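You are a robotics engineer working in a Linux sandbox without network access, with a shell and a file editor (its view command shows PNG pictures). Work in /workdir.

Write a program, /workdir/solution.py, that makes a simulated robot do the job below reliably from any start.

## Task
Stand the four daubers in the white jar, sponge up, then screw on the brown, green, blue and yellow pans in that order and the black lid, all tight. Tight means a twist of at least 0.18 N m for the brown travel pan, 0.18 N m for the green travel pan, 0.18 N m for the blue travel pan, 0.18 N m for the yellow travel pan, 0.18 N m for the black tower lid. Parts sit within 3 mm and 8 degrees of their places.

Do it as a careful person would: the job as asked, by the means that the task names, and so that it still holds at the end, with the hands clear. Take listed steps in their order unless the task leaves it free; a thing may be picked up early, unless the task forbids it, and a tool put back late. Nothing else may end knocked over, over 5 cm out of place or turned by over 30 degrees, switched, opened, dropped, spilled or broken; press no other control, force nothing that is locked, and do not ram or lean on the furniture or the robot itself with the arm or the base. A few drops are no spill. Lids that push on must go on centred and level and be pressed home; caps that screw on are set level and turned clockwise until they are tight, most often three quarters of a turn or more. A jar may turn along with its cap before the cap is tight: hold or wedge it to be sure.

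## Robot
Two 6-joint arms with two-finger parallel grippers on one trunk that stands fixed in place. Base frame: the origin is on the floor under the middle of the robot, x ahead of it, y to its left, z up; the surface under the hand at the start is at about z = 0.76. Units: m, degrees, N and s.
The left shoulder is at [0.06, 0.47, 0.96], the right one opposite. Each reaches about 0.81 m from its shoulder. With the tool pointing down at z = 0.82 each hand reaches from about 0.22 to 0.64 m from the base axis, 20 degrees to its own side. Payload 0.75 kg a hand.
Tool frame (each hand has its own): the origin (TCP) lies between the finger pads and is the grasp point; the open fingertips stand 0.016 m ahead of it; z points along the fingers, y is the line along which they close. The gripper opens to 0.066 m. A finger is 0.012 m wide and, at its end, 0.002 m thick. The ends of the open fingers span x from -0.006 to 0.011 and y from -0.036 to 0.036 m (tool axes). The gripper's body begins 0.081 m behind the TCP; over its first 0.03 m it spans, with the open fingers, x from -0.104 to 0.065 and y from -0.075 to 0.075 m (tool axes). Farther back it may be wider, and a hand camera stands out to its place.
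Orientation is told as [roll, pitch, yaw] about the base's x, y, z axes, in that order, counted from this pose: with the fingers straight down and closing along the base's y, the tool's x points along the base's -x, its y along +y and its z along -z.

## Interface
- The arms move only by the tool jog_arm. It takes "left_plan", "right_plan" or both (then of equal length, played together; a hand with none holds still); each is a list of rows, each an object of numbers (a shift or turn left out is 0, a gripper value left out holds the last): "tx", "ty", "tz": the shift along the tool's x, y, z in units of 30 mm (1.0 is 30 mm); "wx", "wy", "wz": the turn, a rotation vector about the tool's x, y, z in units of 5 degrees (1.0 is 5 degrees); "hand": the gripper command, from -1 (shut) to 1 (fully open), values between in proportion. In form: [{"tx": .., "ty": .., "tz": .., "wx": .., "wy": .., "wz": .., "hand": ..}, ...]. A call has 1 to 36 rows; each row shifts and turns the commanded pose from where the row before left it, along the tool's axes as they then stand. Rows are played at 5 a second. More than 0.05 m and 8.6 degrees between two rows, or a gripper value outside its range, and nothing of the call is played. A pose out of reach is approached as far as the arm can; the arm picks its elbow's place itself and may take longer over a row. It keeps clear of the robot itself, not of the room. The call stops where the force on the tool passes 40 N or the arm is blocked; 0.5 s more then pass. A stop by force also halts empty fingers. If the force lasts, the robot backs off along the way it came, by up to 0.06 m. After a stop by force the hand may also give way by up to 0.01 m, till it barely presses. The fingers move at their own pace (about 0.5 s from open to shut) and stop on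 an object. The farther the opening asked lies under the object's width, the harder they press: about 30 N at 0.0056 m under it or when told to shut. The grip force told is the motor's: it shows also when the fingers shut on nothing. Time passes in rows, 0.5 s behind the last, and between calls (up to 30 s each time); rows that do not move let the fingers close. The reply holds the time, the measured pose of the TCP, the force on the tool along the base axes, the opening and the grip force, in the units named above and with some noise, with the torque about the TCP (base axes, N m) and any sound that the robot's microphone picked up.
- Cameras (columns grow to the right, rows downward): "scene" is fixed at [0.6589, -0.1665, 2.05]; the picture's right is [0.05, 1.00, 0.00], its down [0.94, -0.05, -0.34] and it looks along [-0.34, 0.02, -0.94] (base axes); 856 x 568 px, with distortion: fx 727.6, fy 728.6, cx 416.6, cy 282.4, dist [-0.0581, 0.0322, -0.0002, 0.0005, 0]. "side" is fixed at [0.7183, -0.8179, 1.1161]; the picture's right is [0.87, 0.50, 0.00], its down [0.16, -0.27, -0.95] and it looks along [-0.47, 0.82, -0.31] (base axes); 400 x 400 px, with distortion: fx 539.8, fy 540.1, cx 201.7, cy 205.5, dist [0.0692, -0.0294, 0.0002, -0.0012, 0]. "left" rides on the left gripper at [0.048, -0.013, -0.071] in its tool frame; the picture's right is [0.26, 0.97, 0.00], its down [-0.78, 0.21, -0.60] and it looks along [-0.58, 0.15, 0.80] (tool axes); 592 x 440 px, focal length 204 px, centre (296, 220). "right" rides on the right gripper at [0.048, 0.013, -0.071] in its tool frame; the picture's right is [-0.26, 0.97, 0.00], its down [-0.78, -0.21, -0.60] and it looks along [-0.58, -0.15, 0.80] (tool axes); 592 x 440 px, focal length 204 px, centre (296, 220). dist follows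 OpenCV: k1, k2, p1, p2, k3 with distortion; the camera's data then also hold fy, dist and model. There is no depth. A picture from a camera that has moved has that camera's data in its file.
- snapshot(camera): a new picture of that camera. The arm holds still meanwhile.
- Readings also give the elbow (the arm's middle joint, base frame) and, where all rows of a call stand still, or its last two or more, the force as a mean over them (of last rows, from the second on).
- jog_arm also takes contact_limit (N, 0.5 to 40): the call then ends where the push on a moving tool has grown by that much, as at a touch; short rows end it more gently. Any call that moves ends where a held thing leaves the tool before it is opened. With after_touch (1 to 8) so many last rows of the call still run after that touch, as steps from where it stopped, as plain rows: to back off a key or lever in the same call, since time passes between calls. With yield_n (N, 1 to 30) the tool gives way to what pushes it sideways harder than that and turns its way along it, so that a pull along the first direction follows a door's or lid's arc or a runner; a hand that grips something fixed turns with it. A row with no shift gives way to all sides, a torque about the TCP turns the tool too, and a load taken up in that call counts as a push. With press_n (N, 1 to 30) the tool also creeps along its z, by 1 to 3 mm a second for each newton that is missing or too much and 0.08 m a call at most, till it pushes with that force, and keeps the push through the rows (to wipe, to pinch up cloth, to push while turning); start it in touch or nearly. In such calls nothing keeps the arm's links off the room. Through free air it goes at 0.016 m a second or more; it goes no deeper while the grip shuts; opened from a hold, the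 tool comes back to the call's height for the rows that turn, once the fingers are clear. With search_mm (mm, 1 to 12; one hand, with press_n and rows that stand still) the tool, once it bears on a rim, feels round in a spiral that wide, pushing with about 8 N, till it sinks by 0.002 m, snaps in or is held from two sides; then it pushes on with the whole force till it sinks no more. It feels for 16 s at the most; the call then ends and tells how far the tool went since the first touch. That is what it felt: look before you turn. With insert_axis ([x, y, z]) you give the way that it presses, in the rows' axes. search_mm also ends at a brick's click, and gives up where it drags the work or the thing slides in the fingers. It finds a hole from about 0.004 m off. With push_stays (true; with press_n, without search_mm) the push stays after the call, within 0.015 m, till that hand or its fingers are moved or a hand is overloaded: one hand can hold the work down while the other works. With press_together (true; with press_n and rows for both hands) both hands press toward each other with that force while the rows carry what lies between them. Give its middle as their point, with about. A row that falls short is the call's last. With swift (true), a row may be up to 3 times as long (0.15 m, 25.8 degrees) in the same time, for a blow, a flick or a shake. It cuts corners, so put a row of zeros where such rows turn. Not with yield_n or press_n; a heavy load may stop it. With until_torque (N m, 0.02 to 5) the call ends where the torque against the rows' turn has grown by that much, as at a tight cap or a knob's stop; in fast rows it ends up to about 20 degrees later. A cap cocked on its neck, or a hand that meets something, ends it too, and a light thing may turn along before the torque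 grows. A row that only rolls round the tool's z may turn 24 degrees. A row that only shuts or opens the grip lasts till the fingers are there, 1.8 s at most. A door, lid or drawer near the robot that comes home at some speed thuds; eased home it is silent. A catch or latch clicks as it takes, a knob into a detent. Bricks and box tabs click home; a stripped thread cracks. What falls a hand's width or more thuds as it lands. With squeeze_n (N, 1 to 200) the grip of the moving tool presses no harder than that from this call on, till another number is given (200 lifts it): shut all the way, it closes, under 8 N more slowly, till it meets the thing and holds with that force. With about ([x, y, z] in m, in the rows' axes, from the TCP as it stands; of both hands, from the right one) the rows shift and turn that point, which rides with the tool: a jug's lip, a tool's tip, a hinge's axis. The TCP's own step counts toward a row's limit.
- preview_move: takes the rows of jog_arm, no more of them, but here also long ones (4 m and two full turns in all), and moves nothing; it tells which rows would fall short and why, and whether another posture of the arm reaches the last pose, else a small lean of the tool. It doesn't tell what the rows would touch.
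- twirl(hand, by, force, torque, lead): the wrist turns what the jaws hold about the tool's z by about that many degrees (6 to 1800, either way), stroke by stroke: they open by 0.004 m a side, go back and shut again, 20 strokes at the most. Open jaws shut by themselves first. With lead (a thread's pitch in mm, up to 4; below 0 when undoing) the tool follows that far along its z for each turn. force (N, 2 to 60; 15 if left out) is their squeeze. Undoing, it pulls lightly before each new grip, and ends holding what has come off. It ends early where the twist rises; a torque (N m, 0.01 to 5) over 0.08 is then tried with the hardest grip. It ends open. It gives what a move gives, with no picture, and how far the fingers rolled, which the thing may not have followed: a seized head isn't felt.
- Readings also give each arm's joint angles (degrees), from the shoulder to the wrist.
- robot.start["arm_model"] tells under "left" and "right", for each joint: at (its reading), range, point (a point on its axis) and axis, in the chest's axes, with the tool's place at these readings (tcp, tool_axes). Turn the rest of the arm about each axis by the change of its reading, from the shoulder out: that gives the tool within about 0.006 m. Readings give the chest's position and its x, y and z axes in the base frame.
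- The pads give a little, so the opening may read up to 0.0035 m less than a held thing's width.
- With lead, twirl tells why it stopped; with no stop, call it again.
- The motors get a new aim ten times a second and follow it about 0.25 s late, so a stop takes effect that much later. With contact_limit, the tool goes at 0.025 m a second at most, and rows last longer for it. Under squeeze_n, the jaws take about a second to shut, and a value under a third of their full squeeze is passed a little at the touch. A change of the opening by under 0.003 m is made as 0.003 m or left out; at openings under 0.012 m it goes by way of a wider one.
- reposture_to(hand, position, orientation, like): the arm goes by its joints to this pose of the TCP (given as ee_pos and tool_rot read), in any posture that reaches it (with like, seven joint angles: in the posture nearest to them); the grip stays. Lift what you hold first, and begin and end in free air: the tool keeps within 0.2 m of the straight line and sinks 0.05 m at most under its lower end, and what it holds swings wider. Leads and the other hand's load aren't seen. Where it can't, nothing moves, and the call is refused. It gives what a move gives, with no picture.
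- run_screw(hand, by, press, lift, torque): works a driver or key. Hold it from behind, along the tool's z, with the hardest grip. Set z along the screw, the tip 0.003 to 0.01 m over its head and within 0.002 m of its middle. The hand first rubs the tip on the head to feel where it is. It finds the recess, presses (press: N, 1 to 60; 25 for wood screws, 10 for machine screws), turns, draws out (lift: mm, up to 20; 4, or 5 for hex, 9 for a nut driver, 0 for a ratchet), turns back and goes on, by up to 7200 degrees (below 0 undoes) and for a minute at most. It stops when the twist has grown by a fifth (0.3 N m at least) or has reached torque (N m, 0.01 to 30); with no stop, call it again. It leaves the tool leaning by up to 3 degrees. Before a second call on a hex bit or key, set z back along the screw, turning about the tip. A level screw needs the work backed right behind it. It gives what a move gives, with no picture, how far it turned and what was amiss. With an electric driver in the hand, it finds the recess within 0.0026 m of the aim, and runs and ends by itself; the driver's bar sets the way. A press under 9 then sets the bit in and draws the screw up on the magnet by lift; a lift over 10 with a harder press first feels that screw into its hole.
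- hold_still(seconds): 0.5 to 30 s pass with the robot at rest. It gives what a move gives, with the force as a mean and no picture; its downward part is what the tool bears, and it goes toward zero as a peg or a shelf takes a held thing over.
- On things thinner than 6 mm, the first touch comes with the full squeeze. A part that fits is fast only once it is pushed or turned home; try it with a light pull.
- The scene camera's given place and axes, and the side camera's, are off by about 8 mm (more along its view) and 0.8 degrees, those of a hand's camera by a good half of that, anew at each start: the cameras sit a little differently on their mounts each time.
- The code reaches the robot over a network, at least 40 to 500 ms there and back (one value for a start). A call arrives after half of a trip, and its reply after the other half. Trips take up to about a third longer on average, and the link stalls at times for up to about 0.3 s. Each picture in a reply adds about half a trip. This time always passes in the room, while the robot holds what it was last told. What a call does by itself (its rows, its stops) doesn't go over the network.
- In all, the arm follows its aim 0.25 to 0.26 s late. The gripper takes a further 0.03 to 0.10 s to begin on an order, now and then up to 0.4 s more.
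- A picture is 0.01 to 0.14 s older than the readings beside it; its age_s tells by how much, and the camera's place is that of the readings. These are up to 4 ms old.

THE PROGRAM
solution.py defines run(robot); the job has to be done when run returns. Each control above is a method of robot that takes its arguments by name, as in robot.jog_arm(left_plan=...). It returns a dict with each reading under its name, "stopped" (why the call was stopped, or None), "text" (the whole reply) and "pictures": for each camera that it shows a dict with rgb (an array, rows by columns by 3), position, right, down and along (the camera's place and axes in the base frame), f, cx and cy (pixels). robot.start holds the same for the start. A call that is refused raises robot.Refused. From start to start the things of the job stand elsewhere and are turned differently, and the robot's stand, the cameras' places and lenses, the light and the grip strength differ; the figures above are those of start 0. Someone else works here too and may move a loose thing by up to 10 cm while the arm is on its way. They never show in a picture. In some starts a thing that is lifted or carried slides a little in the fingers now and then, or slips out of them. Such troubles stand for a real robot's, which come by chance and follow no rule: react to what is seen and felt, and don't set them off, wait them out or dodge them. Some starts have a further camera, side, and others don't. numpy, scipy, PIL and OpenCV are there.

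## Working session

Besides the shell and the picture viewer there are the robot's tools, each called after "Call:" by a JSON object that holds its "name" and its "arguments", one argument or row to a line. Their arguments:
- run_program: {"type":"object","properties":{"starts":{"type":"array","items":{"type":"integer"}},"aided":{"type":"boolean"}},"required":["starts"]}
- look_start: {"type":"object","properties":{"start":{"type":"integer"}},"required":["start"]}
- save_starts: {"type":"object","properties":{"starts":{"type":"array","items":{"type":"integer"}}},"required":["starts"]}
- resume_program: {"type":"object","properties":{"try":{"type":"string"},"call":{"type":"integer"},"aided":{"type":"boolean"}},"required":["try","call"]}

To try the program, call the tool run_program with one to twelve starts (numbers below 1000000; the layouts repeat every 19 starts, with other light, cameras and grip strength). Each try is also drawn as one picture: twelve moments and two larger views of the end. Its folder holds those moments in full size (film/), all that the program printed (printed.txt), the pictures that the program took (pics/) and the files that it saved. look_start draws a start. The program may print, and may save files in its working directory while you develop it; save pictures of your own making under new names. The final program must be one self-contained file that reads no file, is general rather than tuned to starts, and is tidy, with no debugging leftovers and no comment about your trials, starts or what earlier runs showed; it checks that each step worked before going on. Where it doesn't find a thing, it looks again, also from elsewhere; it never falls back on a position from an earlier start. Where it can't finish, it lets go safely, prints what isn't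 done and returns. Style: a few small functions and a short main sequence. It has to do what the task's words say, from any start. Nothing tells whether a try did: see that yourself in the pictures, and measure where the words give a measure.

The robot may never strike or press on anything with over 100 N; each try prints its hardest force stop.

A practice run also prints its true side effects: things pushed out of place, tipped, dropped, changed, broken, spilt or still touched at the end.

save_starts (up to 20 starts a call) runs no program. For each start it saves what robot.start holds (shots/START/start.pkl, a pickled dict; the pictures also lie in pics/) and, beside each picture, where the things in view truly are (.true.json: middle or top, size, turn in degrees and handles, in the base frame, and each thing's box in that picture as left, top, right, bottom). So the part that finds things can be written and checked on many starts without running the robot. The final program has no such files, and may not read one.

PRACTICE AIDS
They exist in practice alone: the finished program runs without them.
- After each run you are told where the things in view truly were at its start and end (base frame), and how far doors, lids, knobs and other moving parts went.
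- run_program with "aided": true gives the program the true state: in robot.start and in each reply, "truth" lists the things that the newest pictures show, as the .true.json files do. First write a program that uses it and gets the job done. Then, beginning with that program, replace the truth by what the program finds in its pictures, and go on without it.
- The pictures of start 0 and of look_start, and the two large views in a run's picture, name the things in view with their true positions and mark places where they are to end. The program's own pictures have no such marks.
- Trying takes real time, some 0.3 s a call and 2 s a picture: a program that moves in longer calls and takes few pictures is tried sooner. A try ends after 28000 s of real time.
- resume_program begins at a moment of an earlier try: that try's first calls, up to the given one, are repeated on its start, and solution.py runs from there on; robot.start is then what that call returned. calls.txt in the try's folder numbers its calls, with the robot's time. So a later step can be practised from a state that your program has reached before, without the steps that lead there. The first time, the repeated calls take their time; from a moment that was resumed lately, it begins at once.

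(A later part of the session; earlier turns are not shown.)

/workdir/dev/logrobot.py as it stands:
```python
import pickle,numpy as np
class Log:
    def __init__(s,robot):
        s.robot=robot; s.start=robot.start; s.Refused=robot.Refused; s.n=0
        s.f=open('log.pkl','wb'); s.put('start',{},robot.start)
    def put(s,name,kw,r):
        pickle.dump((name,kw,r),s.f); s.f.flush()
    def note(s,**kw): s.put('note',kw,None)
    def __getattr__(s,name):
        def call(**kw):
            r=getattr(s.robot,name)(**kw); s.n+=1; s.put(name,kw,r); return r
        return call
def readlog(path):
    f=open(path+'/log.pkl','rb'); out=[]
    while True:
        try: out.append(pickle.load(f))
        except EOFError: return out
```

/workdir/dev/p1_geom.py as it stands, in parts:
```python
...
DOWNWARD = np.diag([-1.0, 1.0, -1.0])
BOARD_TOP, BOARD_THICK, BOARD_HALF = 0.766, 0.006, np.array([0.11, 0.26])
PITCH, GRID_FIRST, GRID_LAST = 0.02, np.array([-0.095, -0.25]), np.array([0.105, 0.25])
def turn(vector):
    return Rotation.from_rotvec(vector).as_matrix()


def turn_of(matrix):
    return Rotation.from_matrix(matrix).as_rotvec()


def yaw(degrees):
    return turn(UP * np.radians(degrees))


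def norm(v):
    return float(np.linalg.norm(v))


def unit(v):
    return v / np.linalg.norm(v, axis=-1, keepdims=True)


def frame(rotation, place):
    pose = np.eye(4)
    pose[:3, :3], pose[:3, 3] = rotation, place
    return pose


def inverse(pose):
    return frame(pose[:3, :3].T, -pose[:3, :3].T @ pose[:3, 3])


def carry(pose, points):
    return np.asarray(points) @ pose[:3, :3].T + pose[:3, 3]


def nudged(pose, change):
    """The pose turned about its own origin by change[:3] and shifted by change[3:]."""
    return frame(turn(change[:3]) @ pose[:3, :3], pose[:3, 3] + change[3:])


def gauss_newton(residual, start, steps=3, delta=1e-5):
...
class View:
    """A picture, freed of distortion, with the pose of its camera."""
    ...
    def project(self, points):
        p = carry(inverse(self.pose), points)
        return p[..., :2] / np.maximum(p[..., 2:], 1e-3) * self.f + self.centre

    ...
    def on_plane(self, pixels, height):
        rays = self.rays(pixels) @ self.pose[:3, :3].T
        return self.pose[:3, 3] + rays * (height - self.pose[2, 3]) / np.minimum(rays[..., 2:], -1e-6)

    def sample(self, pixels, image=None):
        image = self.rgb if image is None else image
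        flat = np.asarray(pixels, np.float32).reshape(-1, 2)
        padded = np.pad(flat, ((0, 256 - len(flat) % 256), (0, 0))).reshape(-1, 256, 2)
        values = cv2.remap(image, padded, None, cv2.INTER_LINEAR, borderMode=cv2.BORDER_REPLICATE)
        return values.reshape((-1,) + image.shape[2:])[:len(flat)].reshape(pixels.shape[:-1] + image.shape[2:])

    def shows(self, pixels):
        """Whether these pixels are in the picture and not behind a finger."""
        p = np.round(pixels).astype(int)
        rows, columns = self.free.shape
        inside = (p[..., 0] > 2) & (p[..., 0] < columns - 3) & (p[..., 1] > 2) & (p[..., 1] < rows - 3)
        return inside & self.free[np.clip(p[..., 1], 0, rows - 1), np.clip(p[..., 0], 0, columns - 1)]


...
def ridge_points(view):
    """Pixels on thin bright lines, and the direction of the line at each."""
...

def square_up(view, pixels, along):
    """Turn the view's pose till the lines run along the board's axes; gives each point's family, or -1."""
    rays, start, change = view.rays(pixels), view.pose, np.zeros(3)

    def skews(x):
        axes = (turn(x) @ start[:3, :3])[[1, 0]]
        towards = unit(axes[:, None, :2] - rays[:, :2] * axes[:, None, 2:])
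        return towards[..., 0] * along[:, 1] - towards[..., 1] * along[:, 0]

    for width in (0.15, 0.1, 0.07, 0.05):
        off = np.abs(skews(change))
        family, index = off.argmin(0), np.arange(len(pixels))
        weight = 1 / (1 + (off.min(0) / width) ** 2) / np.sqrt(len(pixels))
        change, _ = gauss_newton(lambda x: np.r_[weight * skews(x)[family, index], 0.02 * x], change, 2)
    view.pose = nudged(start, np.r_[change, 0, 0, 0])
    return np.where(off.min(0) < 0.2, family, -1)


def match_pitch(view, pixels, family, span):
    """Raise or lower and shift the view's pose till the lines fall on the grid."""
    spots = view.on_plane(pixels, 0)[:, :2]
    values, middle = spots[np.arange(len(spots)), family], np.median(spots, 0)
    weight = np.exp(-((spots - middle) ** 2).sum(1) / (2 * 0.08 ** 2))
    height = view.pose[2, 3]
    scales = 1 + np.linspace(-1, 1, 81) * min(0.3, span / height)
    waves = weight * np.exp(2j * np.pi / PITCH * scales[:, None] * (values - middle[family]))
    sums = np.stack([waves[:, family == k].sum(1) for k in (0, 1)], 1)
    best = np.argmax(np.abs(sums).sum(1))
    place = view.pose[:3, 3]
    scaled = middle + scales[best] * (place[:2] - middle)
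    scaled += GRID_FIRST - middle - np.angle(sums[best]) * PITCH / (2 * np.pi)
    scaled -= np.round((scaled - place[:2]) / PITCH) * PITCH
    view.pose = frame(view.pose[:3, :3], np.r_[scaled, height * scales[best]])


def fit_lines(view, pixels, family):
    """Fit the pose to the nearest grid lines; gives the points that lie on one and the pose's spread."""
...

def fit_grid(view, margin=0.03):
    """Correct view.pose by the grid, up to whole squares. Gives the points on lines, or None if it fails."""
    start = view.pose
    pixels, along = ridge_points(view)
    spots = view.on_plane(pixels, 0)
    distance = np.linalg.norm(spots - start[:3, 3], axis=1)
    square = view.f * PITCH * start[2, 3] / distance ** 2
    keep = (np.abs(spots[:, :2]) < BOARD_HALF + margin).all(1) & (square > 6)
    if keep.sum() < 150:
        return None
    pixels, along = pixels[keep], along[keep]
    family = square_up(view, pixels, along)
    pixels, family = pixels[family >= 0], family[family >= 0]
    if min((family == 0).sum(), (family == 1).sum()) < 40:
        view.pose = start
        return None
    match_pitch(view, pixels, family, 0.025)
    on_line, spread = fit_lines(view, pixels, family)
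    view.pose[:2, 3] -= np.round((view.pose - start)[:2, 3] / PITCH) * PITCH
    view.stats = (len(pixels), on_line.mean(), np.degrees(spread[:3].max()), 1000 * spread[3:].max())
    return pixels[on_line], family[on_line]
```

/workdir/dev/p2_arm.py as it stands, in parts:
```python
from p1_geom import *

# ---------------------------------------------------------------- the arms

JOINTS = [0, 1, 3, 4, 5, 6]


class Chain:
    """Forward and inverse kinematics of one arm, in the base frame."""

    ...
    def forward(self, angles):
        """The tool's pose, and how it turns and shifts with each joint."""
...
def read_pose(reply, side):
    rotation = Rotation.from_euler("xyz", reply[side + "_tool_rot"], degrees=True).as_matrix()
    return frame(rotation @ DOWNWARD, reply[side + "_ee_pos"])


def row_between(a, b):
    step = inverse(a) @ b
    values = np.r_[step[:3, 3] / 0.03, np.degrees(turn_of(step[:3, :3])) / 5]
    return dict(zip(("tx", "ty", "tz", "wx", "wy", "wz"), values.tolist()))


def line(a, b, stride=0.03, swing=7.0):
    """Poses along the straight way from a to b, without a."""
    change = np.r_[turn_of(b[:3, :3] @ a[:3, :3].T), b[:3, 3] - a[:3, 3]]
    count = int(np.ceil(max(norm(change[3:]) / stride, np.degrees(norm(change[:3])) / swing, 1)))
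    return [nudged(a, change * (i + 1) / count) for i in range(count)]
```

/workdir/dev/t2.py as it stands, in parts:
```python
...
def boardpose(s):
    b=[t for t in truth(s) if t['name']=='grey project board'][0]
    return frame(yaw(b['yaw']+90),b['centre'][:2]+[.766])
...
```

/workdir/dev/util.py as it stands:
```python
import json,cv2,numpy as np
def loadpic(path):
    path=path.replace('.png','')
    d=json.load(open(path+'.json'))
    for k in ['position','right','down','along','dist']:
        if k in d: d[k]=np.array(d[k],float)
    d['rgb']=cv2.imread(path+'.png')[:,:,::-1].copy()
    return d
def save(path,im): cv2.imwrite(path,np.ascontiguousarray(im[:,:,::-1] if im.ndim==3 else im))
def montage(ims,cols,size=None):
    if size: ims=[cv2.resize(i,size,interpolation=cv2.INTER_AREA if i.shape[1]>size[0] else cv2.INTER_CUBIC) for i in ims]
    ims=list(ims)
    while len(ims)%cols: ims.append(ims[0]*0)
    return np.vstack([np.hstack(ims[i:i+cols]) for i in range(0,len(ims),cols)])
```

View /tmp/a.png

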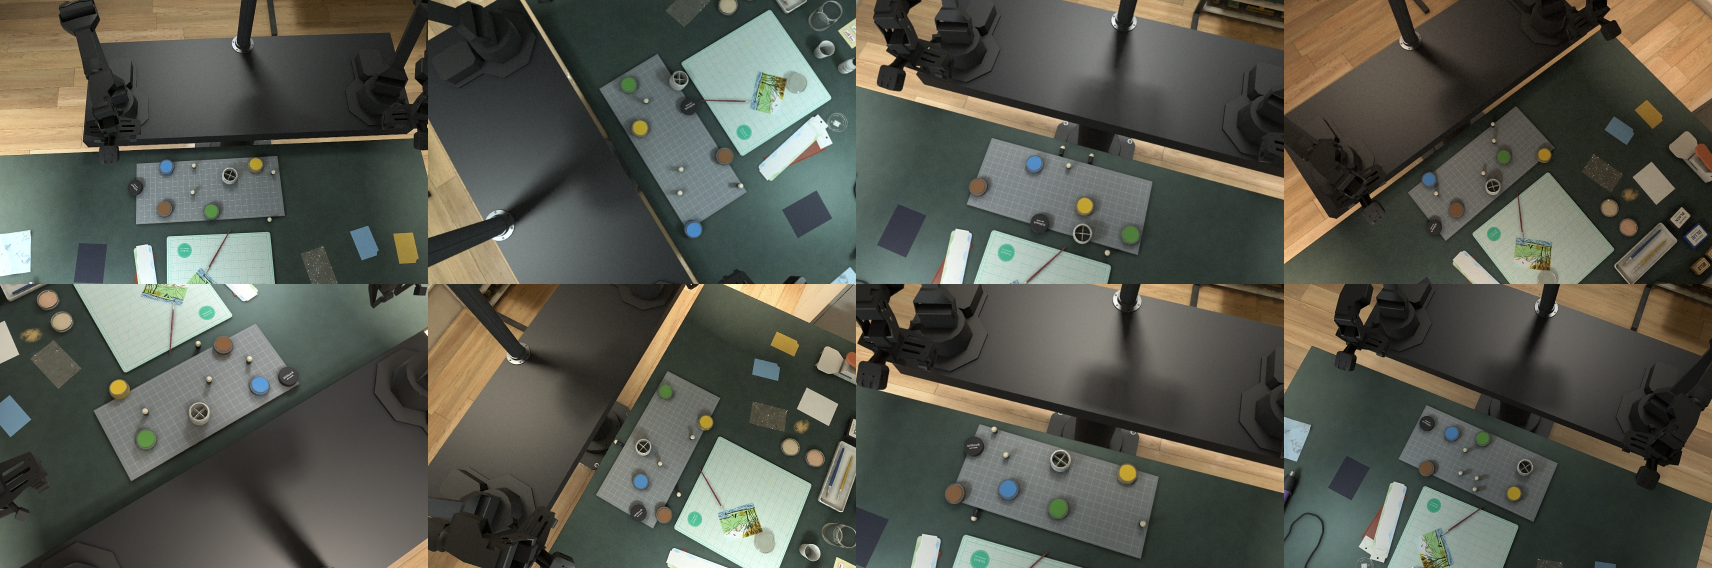

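```bash
cd /workdir/dev; python3 - <<'E'
s=open('p1_geom.py').read()
s=s[:s.index("def fit_grid")]+'''def fit_grid(view, margin):
    """Correct view.pose by the grid, up to whole squares; tells whether enough of the grid was seen."""
    start = view.pose
    pixels, along = ridge_points(view)
    spots = view.on_plane(pixels, 0)
    square = view.f * PITCH * start[2, 3] / ((spots - start[:3, 3]) ** 2).sum(1)
    keep = (np.abs(spots[:, :2]) < BOARD_HALF + margin).all(1) & (square > 6)
    pixels, along = pixels[keep], along[keep]
    for rough in ((False, True) if margin < 0.01 else (True,)):
        view.pose = start
        if len(pixels) < 150:
            break
        family = square_up(view, pixels, along, rough)
        if min((family == 0).sum(), (family == 1).sum()) < 50:
            continue
        if rough:
            match_pitch(view, pixels[family >= 0], family[family >= 0])
        on_line, spread = fit_lines(view, pixels[family >= 0], family[family >= 0])
        view.pose[:2, 3] -= np.round((view.pose - start)[:2, 3] / PITCH) * PITCH
        counts = np.bincount(family[family >= 0][on_line], minlength=2)
        view.stats = (rough, counts, on_line.mean(), np.degrees(spread[:3].max()), 1000 * spread[3:].max())
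        if on_line.mean() > 0.5 and counts.min() > 40 and spread[:3].max() < 0.008 and spread[3:].max() < 0.004:
            return True
    view.pose = start
    return False


def outline_score(view, shifts, degrees=0.0):
    """How much brighter it is inside the board's outline than outside, for each shift of that outline."""
    places, normals = [], []
    for axis, count in ((0, 40), (1, 24)):
        for sign in (-1, 1):
            spots = np.zeros((count, 3))
            spots[:, axis] = sign * BOARD_HALF[axis]
            spots[:, 1 - axis] = np.linspace(-0.97, 0.97, count) * BOARD_HALF[1 - axis]
            places.append(spots)
            normals.append(np.tile(np.eye(3)[axis] * sign, (count, 1)))
    places, normals = np.vstack(places) @ yaw(degrees).T, np.vstack(normals) @ yaw(degrees).T
    places = places + np.c_[shifts, np.zeros(len(shifts))][:, None]
    inner, outer = view.project(places - 0.004 * normals), view.project(places + 0.005 * normals)
    image = np.log(cv2.GaussianBlur(view.rgb[..., 0], (0, 0), 1.0) + 10)
    step = np.clip(view.sample(inner, image) - view.sample(outer, image), -0.2, 0.5)
    return (step * (view.shows(inner) & view.shows(outer))).mean(1)


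def lattice(xs, ys):
    return np.stack(np.meshgrid(xs, ys, indexing="ij"), -1).reshape(-1, 2)


def fit_board(view):
    """Correct a rough view.pose by the grid and by the board's outline; tells whether that worked."""
    if not fit_grid(view, 0.03):
        return False
    shifts = lattice(np.arange(-3, 4), np.arange(-3, 4)) * PITCH
    scores = outline_score(view, shifts)
    view.pose[:2, 3] -= shifts[scores.argmax()]
    best, second = np.sort(scores)[:-3:-1]
    view.margin = (best, second)
    return best - second > 0.015 and fit_grid(view, 0.005)


def find_board(view):
    """The board's pose in the base frame, from a view of the whole table; None if it isn't seen."""
    view.pose = nudged(view.told, np.r_[0, 0, 0, 0, 0, -BOARD_TOP])
    shifts = lattice(np.arange(0.2, 0.6, 0.005), np.arange(-0.35, 0.35, 0.005))
    scores = {degrees: outline_score(view, shifts, degrees) for degrees in np.arange(-15, 15.1, 1.5)}
    degrees = max(scores, key=lambda d: scores[d].max())
    board = frame(yaw(degrees), np.r_[shifts[scores[degrees].argmax()], BOARD_TOP])
    view.pose = inverse(board) @ view.told
    if scores[degrees].max() < 0.15:
        return None
    fit_board(view)
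    return board
'''
s=s.replace('''def square_up(view, pixels, along):
    """Turn the view's pose till the lines run along the board's axes; gives each point's family, or -1."""''','''def square_up(view, pixels, along, rough):
    """Each point's family of lines, or -1. A rough pose is first turned till the lines run along the axes."""''')
s=s.replace('''    for width in (0.15, 0.1, 0.07, 0.05):
        off = np.abs(skews(change))
''','''    for width in (0.15, 0.1, 0.07, 0.05) if rough else ():
        off = np.abs(skews(change))
''').replace('''    return np.where(off.min(0) < 0.2, family, -1)''','''    off = np.abs(skews(change))
    return np.where(off.min(0) < 0.2, off.argmin(0), -1)''')
s=s.replace("def match_pitch(view, pixels, family, span):","def match_pitch(view, pixels, family):").replace("min(0.3, span / height)","min(0.3, 0.03 / height)")
open('p1_geom.py','w').write(s)

s=open('p2_arm.py').read()
s=s[:s.index("def line(a, b")]+'''def change_between(a, b):
    return np.r_[turn_of(b[:3, :3] @ a[:3, :3].T), b[:3, 3] - a[:3, 3]]


def eased(rows):
    """Shares of a way that takes so many rows at full pace, starting and ending gently."""
    count = int(np.ceil(rows)) + 2
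    pace = np.minimum(1, np.minimum((np.arange(count) + 1) / 2, (count - np.arange(count)) ** 2 / 9))
    return np.cumsum(pace) / pace.sum()


def finger_outlines(side, opening):
    """The edges of both fingers as the hand's camera sees them, in the tool's frame."""
    sign = 1 if side == "right" else -1
    return [(FINGER + [0, opening / 2, 0]) * [1, s * sign, 1] for s in (1, -1)]


def fit_mount(views, side, opening):
    """The camera's pose in the tool's frame, from the open fingers' edges in a few pictures; or None."""
    view = copy.copy(views[0])
    grey = cv2.GaussianBlur(np.max([v.rgb.mean(2) for v in views], 0), (0, 0), 0.9)
    edges = [(a + (b - a) * share, (b - a) * np.sign(a[1])) for outline in finger_outlines(side, opening)
             for a, b in zip(outline, outline[1:]) for share in np.linspace(0.15, 0.85, 12)]
    points, along = np.array(edges).transpose(1, 0, 2)
    view.pose = mount = MOUNTS[side]
    normals = unit(view.project(points + along * 1e-3) - view.project(points))[:, ::-1] * [-1, 1]
    shifts = np.array(list(itertools.product(np.arange(-0.016, 0.0161, 0.001), repeat=3)))
    pixels, image = view.project(points - shifts[:, None]), np.log(cv2.GaussianBlur(grey, (0, 0), 1.2) + 8)
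    steps = view.sample(pixels + 3 * normals, image) - view.sample(pixels - 3 * normals, image)
    change = np.r_[0, 0, 0, shifts[np.clip(steps, -0.3, 0.6).mean(1).argmax()]]

    def seen(x):
        view.pose = nudged(mount, x)
        return view.project(points)

    for reach in (5, 3.5, 3):
        offsets = np.linspace(-reach, reach, 33)
        values = view.sample(seen(change)[:, None] + offsets[:, None] * normals[:, None], grey)
        slope = np.maximum(np.gradient(values, axis=1), 1e-3) ** 3
        found = seen(change) + (slope @ offsets / slope.sum(1))[:, None] * normals
        clear = values[:, -1] > 1.5 * values[:, 0] + 8
        fit = least_squares(lambda x: np.r_[((seen(x) - found) * normals).sum(1) * clear / 0.6,
                                            x / np.repeat([0.005, 0.005], 3)], change, loss="soft_l1", x_scale=0.001)
        change = fit.x
    good = clear & (np.abs(fit.fun[:-6]) < 1)
    return nudged(mount, change) if good.reshape(6, -1).mean(1).min() > 0.4 else None


class Arm:
    """One arm, steered in the board's frame. Each look at the grid improves its calibration."""

    def __init__(self, robot, side):
        self.robot, self.side, self.sign = robot, side, 1 if side == "left" else -1
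        self.chain = Chain(robot.start["arm_model"][side], np.array(robot.start["chest position"]))
        self.base, self.mount = frame(np.eye(3), [0, 0, -BOARD_TOP]), MOUNTS[side]
        self.errors, self.looks, self.rest = np.zeros(12), [], np.zeros(6)
        self.slack, self.band = np.zeros(6), np.radians([0.24, 0.55, 0.42, 0.1, 0.1, 0.28])
        self.read(robot.start)

    def read(self, reply):
        self.reply, self.told = reply, read_pose(reply, self.side)
        angles = np.radians(reply[self.side + "_joint angles"])[JOINTS]
        solved = self.chain.solve(self.told, angles)
        self.angles = angles if solved is None else solved
        self.opening = reply[self.side + "_gripper_width"]

    def model(self, angles, errors):
        """The tool's true pose for these joint readings."""
        return nudged(np.eye(4), errors[6:]) @ self.base @ self.chain.forward(angles + errors[:6])[0]

    @property
    def pose(self):
        return nudged(self.model(self.angles, self.errors), self.rest)

    def solve(self, goal, near):
        """The joint readings at which the tool truly has this pose, or None."""
        placed = nudged(np.eye(4), self.errors[6:]) @ self.base
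        angles = self.chain.solve(inverse(placed) @ nudged(goal, -self.rest), near + self.errors[:6])
        return None if angles is None else angles - self.errors[:6]

    def snapshot(self):
        view = View(self.robot.snapshot(camera=self.side)["pictures"][self.side])
        self.read_camera(view)
        view.pose = self.pose @ self.mount
        self.mask_fingers(view)
        return view

    def read_camera(self, view):
        """Follow the little that the arm has crept since its last reading."""
        crept = view.told @ inverse(MOUNTS[self.side])
        if norm((crept - self.told)[:3, 3]) > 0.0004:
            solved = self.chain.solve(crept, self.angles)
            self.angles, self.told = (self.angles if solved is None else solved), crept

    def mask_fingers(self, view):
        hidden = np.zeros(view.free.shape, np.uint8)
        lens = copy.copy(view)
        lens.pose = self.mount
        for outline in finger_outlines(self.side, self.opening):
            outer, tip, heel, inner = lens.project(outline)
            corners = [tip + 12 * (outer - tip), tip, heel, heel + 5 * (inner - heel)]
            corners.append([corners[0][0], corners[3][1]])
            cv2.fillPoly(hidden, [np.round(corners).astype(np.int32)], 1)
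        view.free = cv2.dilate(hidden, np.ones((7, 7))) == 0

    def look(self):
        """A picture with its camera's pose corrected by the grid, where that is in view."""
        view = self.snapshot()
        expected = view.pose
        if fit_grid(view, 0.005) and norm((view.pose - expected)[:3, 3]) < 0.008:
            self.learn(view)
        else:
            view.pose = expected
            view.stats = None
        return view

    def learn(self, view):
        seen = view.pose @ inverse(self.mount)
        self.looks = [(angles, pose) for angles, pose in self.looks if norm(angles - self.angles) > 0.06][-24:]
        self.looks.append((self.angles, seen))
        scale = np.repeat([0.002, 0.0005], 3)
        doubt = np.r_[[0.01] * 3, [0.05] * 3, 0.005, 0.005, 0.02, [0.02] * 3]

        def misses(x):
            return np.array([change_between(self.model(angles, x), pose) / scale for angles, pose in self.looks])

        weight = 1 / np.sqrt(1 + (misses(self.errors) ** 2).mean(1, keepdims=True) / 9 * (len(self.looks) > 4))
        self.errors, _ = gauss_newton(lambda x: np.r_[(weight * misses(x)).ravel(), x / doubt], self.errors, 2)
        self.rest = change_between(self.model(self.angles, self.errors), seen)

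    def route(self, goal, stride=0.035, swing=7.0):
        """Joint readings along the straight way to the goal, or None."""
        start = self.pose
        change = change_between(start, goal)
        way = [self.angles]
        for share in eased(max(norm(change[3:]) / stride, np.degrees(norm(change[:3])) / swing)):
            way.append(self.solve(nudged(start, change * share), way[-1]))
            if way[-1] is None:
                return None
        return way

    def rows_for(self, way):
        """Rows that lead the joints along this way; each joint's aim leads it by its friction."""
        slack, aims = self.slack.copy(), [way[0] + self.slack]
        for a, b in zip(way, way[1:]):
            moving = (np.abs(b - a) > 2e-4) | (np.abs(way[-1] - a) > 5e-4) & (np.sign(b - a) == np.sign(way[-1] - a))
            slack = np.where(moving, np.sign(b - a) * self.band, slack)
            aims.append(b + slack)
        poses = [self.chain.forward(aim)[0] for aim in aims]
        return [row_between(a, b) for a, b in zip(poses, poses[1:])], slack

    def jog(self, rows, **options):
        """Play rows; gives the reason of a stop, or None."""
        for i in range(0, len(rows), 36):
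            self.read(self.robot.jog_arm(**{self.side + "_plan": rows[i:i + 36]}, **options))
            if self.reply["stopped"]:
                self.slack = np.zeros(6)
                return self.reply["stopped"]
        return None

    def follow(self, way, **options):
        rows, slack = self.rows_for(way)
        before = self.slack
        stopped = self.jog(rows, **options)
        if not stopped:
            short = (way[-1] - self.angles) * np.sign(slack)
            reversed_ = (slack * before < 0) & (np.abs(way[-1] - way[0]).max() < 0.1)
            self.band = np.clip(self.band + reversed_ * 0.3 * np.clip(short, -0.005, 0.005), 0.001, 0.016)
            self.slack = np.sign(slack) * self.band
        return stopped

    def move(self, goal, within=None, stride=0.035):
        for _ in range(6):
            self.follow(self.route(goal, stride))
            miss = change_between(self.pose, goal)
            self.trace.append(np.round(miss[3:] * 1000, 1))
            if within is None or norm(miss[3:]) < within:
                break
'''
s=s.replace("from p1_geom import *","from p1_geom import *\nimport copy, itertools").replace("JOINTS = [0, 1, 3, 4, 5, 6]\n",'''JOINTS = [0, 1, 3, 4, 5, 6]
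MOUNTS = {"left": frame(turn([-0.5437, -0.4185, 1.2641]), [0.04829, -0.01288, -0.07107]),
          "right": frame(turn([-0.4483, -0.5821, 1.7592]), [0.04805, 0.0129, -0.07119])}
FINGER = np.array([[13.2, 11.8, -8], [8.8, 0, 16], [-1.6, 0, 16], [-16.1, 3.9, -25]]) / 1000
''')
open('p2_arm.py','w').write(s)
E
cat > t11.py <<'E'
from util import *; from tr import *; from p2_arm import *; from t2 import boardpose; from logrobot import readlog
import time,glob
np.set_printoptions(suppress=True,linewidth=200,precision=1)
for s in range(19):
    d=start(s); v=View(d['pictures']['scene']); t=time.time(); B=find_board(v); Bt=boardpose(s)
    o='%d %s %s %.2f %.1fs'%(s,(B-Bt)[:2,3]*1e3,np.degrees(turn_of(B[:3,:3]@Bt[:3,:3].T))[2].round(1),v.stats[2],time.time()-t)
    o+=' cam %s'%(((Bt@v.pose)-v.told)[:3,3]*1e3)
    for h in ['left','right']:
        v=View(d['pictures'][h]); v.pose=inverse(B)@v.told; v.margin=(0,0); ok=fit_board(v)
        o+=' | %d %.2f %s'%(ok,v.margin[0]-v.margin[1],((Bt@v.pose)-v.told)[:3,3]*1e3)
    print(o)
for run in sorted(glob.glob('../runs/005_*'))[:4]:
    L=readlog(run)
    for h in ['left','right']:
        P=[View(r['pictures'][h]) for n,kw,r in L if n=='snapshot' and kw['camera']==h]
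        print([None if m is None else ((m-MOUNTS[h])[:3,3]*1e3) for m in [fit_mount(P[i:i+2],h,.066) for i in (0,2,4)]])
E
python3 t11.py
```

```text
0 [22.  9.] -1.0 0.89 3.5s cam [-10.9 -54.8  -6.3] | 1 0.08 [ 4.2 -1.6 -4.8] | 1 0.11 [ 5.3 -1.2 -4.6]
1 [-1. -5.] -0.5 0.93 3.4s cam [-2.3  1.  -0.3] | 1 0.10 [ 1.8 -6.  -6.1] | 1 0.17 [  4.5   1.8 -10.9]
2 [12.  3.] 0.0 0.96 3.3s cam [ 2.8 -5.2  2.9] | 1 0.05 [-2.4 -0.5  5.1] | 1 0.11 [-5.  -1.4  4.9]
3 [ 5. 13.] -1.5 0.92 3.2s cam [-0.8 -7.4 17. ] | 1 0.09 [-1.8 -8.7 -8.6] | 1 0.11 [ 5.1 -7.   2.3]
4 [  8. -11.] -2.0 0.78 3.2s cam [-8.7 17.7 -0. ] | 1 0.04 [-10.7  -3.6   3.7] | 1 0.13 [ 5.2 -2.9  0. ]
5 [  9. -20.] 0.5 0.94 3.3s cam [-13.2   6.2  -3.7] | 1 0.09 [-7.4 -9.6 -8.9] | 1 0.11 [ 5.5 -8.6  4.1]
6 [-2. -5.] 0.5 0.96 3.5s cam [ 1.7 -3.5  7.8] | 1 0.09 [ -5.4 -10.2  -2.6] | 1 0.14 [ 7.8  0.8 -3. ]
7 [ -4. -24.] 0.5 0.95 3.6s cam [-5.1  3.9 11.6] | 1 0.06 [ 3.1  3.7 -4. ] | 1 0.15 [ 1.4  6.2 -1. ]
8 [ 2. -5.] 0.5 0.93 3.5s cam [-20.1  10.6  -3.7] | 1 0.09 [-5.3 -2.1 -5.6] | 1 0.08 [ 10.5 -12.    7.5]
9 [-12.   7.] 1.0 0.93 3.6s cam [ -7.1   1.5 -23.5] | 1 0.13 [ 1.  -2.6 -3.4] | 1 0.04 [ 1.  -6.   6.4]
10 [10. -7.] 0.5 0.96 3.5s cam [ 4.9 -4.9 13.9] | 1 0.10 [ 0.5 -8.3 -1. ] | 1 0.12 [  1.7 -11.9   6.9]
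11 [ 6. 17.] 0.5 0.94 3.4s cam [-0.7 -5.9  7.2] | 1 0.07 [-5.5  1.5  3.2] | 1 0.02 [ 2.  -4.4 -5.2]
12 [5. 0.] 0.0 0.85 3.4s cam [-9.  -5.9  1. ] | 1 0.04 [11.  -0.5 -7.5] | 1 0.08 [0.8 4.2 4.6]
13 [21. -9.] 0.0 0.95 3.6s cam [-5.4  4.1  9.1] | 1 0.08 [  4.  -18.5   6.2] | 1 0.05 [  1.8 -13.1  11.3]
14 [15. 10.] 0.0 0.92 3.6s cam [-5.1 -2.7 12.3] | 1 0.09 [-3.1 -1.4  2.5] | 1 0.14 [-1.1  4.   4.3]
15 [-22. -16.] -0.5 0.87 3.3s cam [10.  -1.9 10.8] | 1 0.11 [-10.4  -4.8   0.5] | 1 0.12 [ 7.7 -2.1  3.3]
16 [-13.  -4.] -0.5 0.92 3.3s cam [ 2.7 -1.5 10.3] | 1 0.07 [0.3 2.8 0.8] | 1 0.12 [13.2  0.2  3.6]
17 [ -1. -11.] -0.5 0.91 3.4s cam [-2.8 -5.8  0.9] | 1 0.11 [8.3 8.4 4.7] | 1 0.10 [6.3 1.5 0.8]
18 [  3. -18.] 0.5 0.95 3.6s cam [ 2.8 -2.9 -6.4] | 1 0.06 [-3.4  0.6  1.1] | 1 0.13 [ 9.4 -7.  -0. ]
[None, array([-6.2,  0.2,  3. ]), None]
[array([-4.8, -3.8,  0.4]), array([-4.9, -3.7,  0.4]), array([-5. , -3.8,  0.3])]
[array([-11.6,   3.3,   6.2]), array([-11.6,   3.2,   6.2]), None]
[array([ 4.5,  1.6, -7.1]), array([ 4.5,  1.6, -7.3]), array([ 4.4,  1.8, -7.2])]
[None, None, None]
[array([1.2, 2.7, 2.3]), array([1.2, 2.8, 2.4]), array([1.2, 2.8, 2.4])]
[None, array([ 3.5, -3.4,  2.5]), array([ 3.4, -3.3,  2.6])]
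[None, array([-5.4,  0.7, -2.2]), array([-5.4,  0.7, -2.2])]
```

```bash
cd /workdir/dev; cat > exp.py <<'E'
from p2_arm import *
from logrobot import Log
np.set_printoptions(suppress=True,linewidth=200,precision=1)
def down(x,y,z,deg=0,lean=0): return frame(yaw(deg)@turn([0,-np.radians(lean),0])@DOWNWARD,[x,y,z])
class World: pass
def setup(robot,sides=('right',)):
    w=World(); w.robot=robot=Log(robot); w.arms={h:Arm(robot,h) for h in ('left','right')}
    for a in w.arms.values():
        a.trace=[]; a.move(down(.24,a.sign*.44,1.03-BOARD_TOP),stride=.045)
    r=robot.snapshot(camera='scene'); w.scene=View(r['pictures']['scene']); w.board=find_board(w.scene)
    b=[t for t in r['truth'] if t['name']=='grey project board'][0]
    w.B=frame(yaw(b['yaw']+90),b['centre'][:2]+[.766]); w.truth0=r['truth']
    for h in sides:
        a=w.arms[h]; a.base=inverse(w.board); views=[]
        for x,y,z,d in [(-.06,.12,.15,20),(-.02,.13,.11,60),(-.04,.15,.11,0)]:
            a.move(down(x,a.sign*y,z,-a.sign*d)); v=a.snapshot(); views.append((v,a.angles))
        m=fit_mount([v for v,_ in views],h,a.opening); print('mount',None if m is None else (m-MOUNTS[h])[:3,3]*1e3); a.mount=m
        for v,q in views:
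            a.angles=q; v.pose=a.pose@a.mount; a.mask_fingers(v); p=v.pose
            ok=fit_board(v); print(ok,v.margin,(v.pose-p)[:3,3]*1e3)
            if ok: a.learn(v)
        if len(sides)>1: park(w,a)
    return w
def park(w,a):
    p=a.pose.copy(); p[2,3]=max(p[2,3],.2); a.move(p); a.move(inverse(w.board)@down(.24,a.sign*.44,1.03),stride=.045)
def look(a,tag=''):
    p=a.pose; v=a.look(); a.robot.note(pose=v.pose,tool=a.pose,mount=a.mount,tag=tag,opening=a.opening)
    c=change_between(p,a.pose); print('look',tag,'FAIL' if v.stats is None else '',c[3:]*1e3,np.degrees(c[:3])); return v
def where(w,name,i=0):
    t=[t for t in w.robot.snapshot(camera='scene')['truth'] if name in t['name']][i]
    return carry(inverse(w.B),t['centre'])
def mv(a,T,within=None,**k):
    a.trace=[]; a.move(T,within,**k); print('  move',*a.trace)
E
cat > ../solution.py <<'E'
import sys; sys.path.insert(0,'/workdir/dev')
from exp import *
def run(robot):
    w=setup(robot); a=w.arms['right']
    for name,i,top in [('jar',0,.034),('brown',0,.019),('lid',0,.014),('dauber',1,.028)]:
        p=a.pose.copy(); p[2,3]=.13; a.move(p)
        T=[t for t in w.truth0 if t['name']==name or (name!='dauber' and name in t['name'])][i]; p=carry(inverse(w.B),T['centre'])
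        mv(a,down(p[0],p[1],.12,40)); look(a,name)
        T=[t for t in w.robot.snapshot(camera='right')['truth'] if t['name']==name or (name!='dauber' and name in t['name'])]
        p=min([carry(inverse(w.B),t['centre']) for t in T],key=lambda q:norm(q-p))
        for dx,z,lean in [(0.02,.024,0),(-.0,.022,25),(-.03,.025,35)]:
            d=yaw(40)@[dx,0,0]
            mv(a,down(p[0]+d[0],p[1]+d[1],max(top,.028)+z,40,lean),.0007); look(a,name)
    print(np.degrees(a.band)*10)
E
```

```text
(no output)
```

Call:
{"name": "run_program", "arguments": {
  "starts": [1],
  "aided": true
}}

```text
start 1: the program crashed; ended at 6 s after 3 calls; force stops 0; side effects: none; picture: runs/006_start1/film.png
truly, at the start (base frame, m): white dauber jar middle [0.393, -0.112, 0.783], turned 97.0 degrees; dauber middle [0.454, -0.057, 0.78], turned 176.0 degrees; dauber middle [0.425, -0.22, 0.78], turned 116.0 degrees; dauber middle [0.329, 0.005, 0.78], turned -98.0 degrees; dauber middle [0.524, -0.056, 0.774], turned -7.0 degrees; brown travel pan middle [0.302, -0.242, 0.775], turned -2.0 degrees; green travel pan middle [0.355, 0.13, 0.775], turned -60.0 degrees; blue travel pan middle [0.485, -0.145, 0.775], turned 173.0 degrees; yellow travel pan middle [0.469, 0.013, 0.775], turned 14.0 degrees; black tower lid middle [0.421, -0.302, 0.773], turned 116.0 degrees; grey project board middle [0.386, -0.09, 0.763], turned -91.0 degrees
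truly, at the end (base frame, m): white dauber jar middle [0.393, -0.112, 0.783], turned 97.0 degrees; dauber middle [0.454, -0.057, 0.78], turned 176.0 degrees; dauber middle [0.425, -0.22, 0.78], turned 116.0 degrees; dauber middle [0.329, 0.005, 0.78], turned -98.0 degrees; dauber middle [0.524, -0.056, 0.774], turned -7.0 degrees; brown travel pan middle [0.302, -0.242, 0.775], turned -2.0 degrees; green travel pan middle [0.355, 0.13, 0.775], turned -60.0 degrees; blue travel pan middle [0.485, -0.145, 0.775], turned 173.0 degrees; yellow travel pan middle [0.469, 0.013, 0.775], turned 14.0 degrees; black tower lid middle [0.421, -0.302, 0.773], turned 116.0 degrees
Traceback (most recent call last):
  File "solution.py", line 4, in run
    w=setup(robot); a=w.arms['right']
  File "/workdir/dev/exp.py", line 11, in setup
    b=[t for t in r['truth'] if t['name']=='grey project board'][0]
      ~~~~~~~~~~~~~~~~~~~~~~~~~~~~~~~~~~~~~~~~~~~~~~~~~~~~~~~~~~^^^
IndexError: list index out of range
```

```bash
cd /workdir/dev; sed -i "s/b=\[t for t in r\['truth'\] if t/b=[t for t in robot.start['truth'] if t/" exp.py
```

```text
(no output)
```

Call:
{"name": "run_program", "arguments": {
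  "starts": [1],
  "aided": true
}}

```text
start 1: the program ran to its end; ended at 131 s after 90 calls; force stops 0; side effects: none; picture: runs/007_start1/film.png
truly, at the start (base frame, m): white dauber jar middle [0.393, -0.112, 0.783], turned 97.0 degrees; dauber middle [0.454, -0.057, 0.78], turned 176.0 degrees; dauber middle [0.425, -0.22, 0.78], turned 116.0 degrees; dauber middle [0.329, 0.005, 0.78], turned -98.0 degrees; dauber middle [0.524, -0.056, 0.774], turned -7.0 degrees; brown travel pan middle [0.302, -0.242, 0.775], turned -2.0 degrees; green travel pan middle [0.355, 0.13, 0.775], turned -60.0 degrees; blue travel pan middle [0.485, -0.145, 0.775], turned 173.0 degrees; yellow travel pan middle [0.469, 0.013, 0.775], turned 14.0 degrees; black tower lid middle [0.421, -0.302, 0.773], turned 116.0 degrees; grey project board middle [0.386, -0.09, 0.763], turned -91.0 degrees
truly, at the end (base frame, m): white dauber jar middle [0.393, -0.112, 0.783], turned 97.0 degrees; dauber middle [0.454, -0.057, 0.78], turned 176.0 degrees; dauber middle [0.425, -0.22, 0.78], turned 116.0 degrees; dauber middle [0.329, 0.005, 0.78], turned -98.0 degrees; dauber middle [0.524, -0.056, 0.774], turned -7.0 degrees; brown travel pan middle [0.302, -0.242, 0.775], turned -2.0 degrees; green travel pan middle [0.355, 0.13, 0.775], turned -60.0 degrees; blue travel pan middle [0.485, -0.145, 0.775], turned 173.0 degrees; yellow travel pan middle [0.469, 0.013, 0.775], turned 14.0 degrees; black tower lid middle [0.421, -0.302, 0.773], turned 116.0 degrees; grey project board middle [0.386, -0.09, 0.763], turned -91.0 degrees; fine red paintbrush middle [0.624, -0.041, 0.768], turned -33.0 degrees; red rubber stamp strip middle [0.727, -0.294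, 0.762], turned -99.0 degrees; cloud stencil pack middle [0.722, -0.274, 0.764], turned -81.0 degrees; navy card middle [0.64, -0.47, 0.76], turned -4.0 degrees; landscape card middle [0.748, -0.088, 0.767], turned -136.0 degrees
mount [-4.2 -2.3  7.5]
True (np.float32(0.23018175), np.float32(0.17063877)) [-1.9 -2.2 -2. ]
True (np.float32(0.20573048), np.float32(0.13277556)) [-0.3 -0.7 -0.2]
True (np.float32(0.12041518), np.float32(0.071551144)) [ 0.5  0.3 -0. ]
  move [0.3 0.  0.7]
look jar  [-0.9  0.  -0.1] [-0.   0.2  0.1]
  move [-1.4 -0.5 -0.6] [-0.3  0.6  1.8] [1.4 0.7 3.5] [-0.7 -0.2 -2. ] [1.4 0.6 0.7] [-0.4 -1.3 -2.3]
look jar  [ 0.2 -0.3 -0.1] [-0.1  0.1  0. ]
  move [-1.2 -0.4 -2. ] [ 0.6 -0.4  0.8] [0.7 0.2 1.2] [-0.9  0.2 -0.7] [-0.8 -1.  -0.9] [1.4 0.8 1.8]
look jar  [-0.1 -0.7 -0.2] [0.1 0.  0. ]
  move [-1.2 -1.7 -4.2] [-0.6  0.7  1.2] [ 0.6 -0.5 -0.1] [ 1.9 -1.1 -0.3] [1.  1.7 2.5] [-1.8 -0.1 -1.3]
look jar  [ 0.9 -0.3 -0.1] [-0.  -0.1  0.2]
  move [-0.2 -3.  -2.1]
look brown  [ 0.2 -0.3  0.2] [ 0.   0.2 -0.1]
  move [-0.1  0.9  2.7] [-0.2 -0.  -0.5]
look brown  [-0.  -0.4 -0.2] [-0.  0. -0.]
  move [-1.6 -1.1 -2.9] [0.8 0.6 1.8] [ 0.6 -0.2  0.2]
look brown  [ 0.1 -0.8  0.3] [0.1 0.1 0. ]
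  move [-18.1 -15.2   0.5] [-17.2 -15.4  -0.9] [-14.8 -14.8  -0.8] [-14.7 -14.8  -0.8] [-14.6 -14.7  -0.8] [-14.6 -14.6  -0.8]
look brown  [ 0.6 -0.8  0.7] [0.1 0.  0. ]
  move [ 1.8 -4.7  2.4]
look lid  [ 0.  -0.1 -0.8] [ 0.1 -0.   0. ]
  move [-1.1  0.2 -1.1] [-0.4 -1.4 -0.8] [-0.8  0.4  0.1] [-0.8  1.5  0.3] [ 0.5 -1.9 -0.5] [ 0.4  0.2 -0.6]
look lid  [ 0.2 -0.3 -0.3] [ 0.1  0.  -0. ]
  move [ 1.4 -1.4 -0.4] [0.6 1.1 2.4] [-0.3 -0.7 -0.8] [ 0.4 -0.5 -0.2]
look lid  [-0.  -0.4 -0.4] [0.  0.1 0.1]
  move [-1.4  0.2 -1.9] [ 0.4 -0.3  0.3]
look lid  [-0.1 -0.1 -0.2] [0.1 0.  0.2]
  move [1.2 1.8 1.7]
look dauber  [0.5 0.1 0.1] [-0.   0.1 -0.3]
  move [-0.3 -0.8 -0.3] [-1.4 -1.3 -0.3] [-0.1 -0.4 -0.3]
look dauber  [-0.  -0.3 -0. ] [ 0.1 -0.1  0. ]
  move [0.5 0.1 0.7] [ 1.1 -0.   0.6] [-0.6  1.5 -0.4] [ 0.2 -1.2 -0.4] [-0.9 -0.1 -0.1] [ 0.1  1.2 -0. ]
look dauber  [-0.3 -0.4 -0.1] [-0. -0.  0.]
  move [-4.2 -7.5 -1.3] [-1.8  1.4  0.2] [0.3 0.2 0.4]
look dauber  [ 0.2 -0.4  0. ] [0.  0.1 0. ]
[1.9 5.3 3.3 2.3 0.6 1.9]
```

```bash
cd /workdir/dev; cat > t12.py <<'E'
from p2_arm import *; from logrobot import readlog
import sys
np.set_printoptions(suppress=True,linewidth=200,precision=2,sign=' ',floatmode='fixed')
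L=readlog('../runs/007_start1'); r0=L[0][2]; h='right'
ch=Chain(r0['arm_model'][h],np.array(r0['chest position'])); cmd=read_pose(r0,h); q=qc=ch.at; k=0
for n,kw,r in L:
    if n=='jog_arm' and h+'_plan' in kw:
        for w in kw[h+'_plan']:
            cmd=cmd@frame(turn(np.radians(5*np.array([w['wx'],w['wy'],w['wz']]))),.03*np.array([w['tx'],w['ty'],w['tz']]))
        q2=ch.solve(read_pose(r,h),np.radians(r[h+'_joint angles'])[JOINTS]); qc2=ch.solve(cmd,q2)
        k+=1
        if 6<k<26: print('dc',np.degrees(qc2-qc),'dq',np.degrees(q2-q),'e',np.degrees(qc2-q2))
        q,qc=q2,qc2
    if n=='snapshot' and kw['camera']==h and 6<k<26:
        v=View(r['pictures'][h]); print('    creep',np.degrees(ch.solve(v.told@inverse(MOUNTS[h]),q)-q))
E
python3 t12.py; python3 -c "
from util import *; from logrobot import readlog
L=readlog('../runs/007_start1')
P=[r['pictures']['right']['rgb'] for (n,kw,r),(n2,k2,_) in zip(L,L[1:]) if n2=='note']
save('/tmp/a.png',montage([(255*(P[i][30:300,150:450]/255.)**.8).astype('u1') for i in [1,2,3,5,6,7,9,11,15]],3,(600,540)))"
```

```text
dc [-0.88  8.54 -2.72 -0.26 -6.35 -0.29] dq [-0.51  8.96 -3.57  0.02 -5.44 -0.65] e [-0.19  0.11  0.09 -0.44 -0.61  0.09]
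dc [ 0.57 -1.40  1.59 -0.01 -0.58  1.01] dq [-0.01  0.03  0.45  0.05 -0.31  0.45] e [ 0.39 -1.32  1.23 -0.50 -0.88  0.65]
dc [ 0.09 -0.35  0.27 -0.06 -0.28 -0.80] dq [ 0.14 -0.25  0.83 -0.03 -0.87 -0.10] e [ 0.34 -1.41  0.67 -0.53 -0.29 -0.05]
dc [-0.58 -0.10 -1.61 -0.02  0.82 -0.10] dq [-0.00 -0.29 -0.61 -0.29  0.64  0.06] e [-0.24 -1.23 -0.33 -0.25 -0.11 -0.21]
dc [-0.05  1.48  1.05  0.50 -0.24 -0.15] dq [-0.10 -0.04  0.63  0.60 -0.44 -0.49] e [-0.19  0.29  0.10 -0.36  0.10  0.13]
dc [ 0.62  0.25 -1.45 -0.46  0.52  1.01] dq [ 0.17  0.24 -1.08 -0.47  0.87  0.62] e [ 0.26  0.30 -0.27 -0.35 -0.25  0.51]
    creep [-0.02  0.05 -0.04  0.01  0.05 -0.07]
dc [  1.77 -15.49  32.13  -9.92 -42.00  10.11] dq [  1.69 -14.31  31.28  -9.40 -41.72   9.93] e [ 0.33 -0.89  0.58 -0.87 -0.53  0.69]
dc [ 0.03  1.56  0.18  0.25 -0.16 -1.00] dq [ 0.10  0.14  0.47  0.07 -0.71 -0.50] e [ 0.26  0.52  0.30 -0.69  0.02  0.19]
dc [-0.55 -0.02 -0.95  0.10  0.66 -0.03] dq [ 0.00  0.15 -0.38  0.08  0.87 -0.32] e [-0.29  0.36 -0.28 -0.67 -0.18  0.49]
dc [-0.06 -1.57  0.73 -0.03 -0.44  0.84] dq [-0.22 -0.19 -0.03  0.44 -0.17  0.09] e [-0.12 -1.02  0.49 -1.14 -0.45  1.23]
dc [ 0.68  1.43  0.13 -0.64 -0.14  0.25] dq [ 0.29 -0.00  0.15 -1.31 -0.49  0.90] e [ 0.27  0.41  0.48 -0.47 -0.10  0.58]
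dc [-0.58  0.03 -0.00  1.00  0.54 -1.33] dq [ 0.02  0.15  0.11  0.40  0.52 -0.38] e [-0.33  0.29  0.36  0.13 -0.08 -0.36]
    creep [-0.12  0.01 -0.01  0.38  0.05 -0.48]
dc [  2.07  -7.20  14.29 -47.08 -15.88  48.87] dq [  1.47  -6.23  14.00 -43.41 -15.57  45.22] e [ 0.26 -0.68  0.65 -3.55 -0.40  3.29]
dc [-0.67  1.83  0.27 -1.19 -0.34  0.52] dq [-0.37  0.55  0.41 -1.73 -0.82  0.79] e [-0.04  0.59  0.52 -3.00  0.09  3.03]
dc [ 0.66 -1.47 -0.81  1.27  0.58 -1.50] dq [ 0.50 -0.15 -0.18  0.26  0.84 -0.04] e [ 0.13 -0.73 -0.11 -2.00 -0.18  1.56]
dc [-0.49  0.01  0.72  0.38 -0.50 -0.32] dq [-0.03 -0.12  0.37 -1.93 -0.75  1.90] e [-0.34 -0.60  0.24  0.32  0.07 -0.65]
dc [-0.22  1.44 -0.79  2.38  0.48 -2.28] dq [-0.25  0.29  0.00  1.01  0.27 -1.14] e [-0.30  0.55 -0.55  1.69  0.28 -1.79]
dc [ 0.40 -1.38 -0.31  1.36  0.10 -1.13] dq [-0.03 -0.20 -0.60  2.25  0.47 -2.02] e [ 0.13 -0.62 -0.26  0.79 -0.09 -0.89]
    creep [-0.14  0.02 -0.02  0.37 -0.18 -0.64]
dc [ -0.51  -9.70  -2.97  33.63  10.71 -34.36] dq [ -0.28  -9.74  -2.67  35.62  10.71 -36.37] e [-0.10 -0.58 -0.56 -1.20 -0.08  1.12]
```

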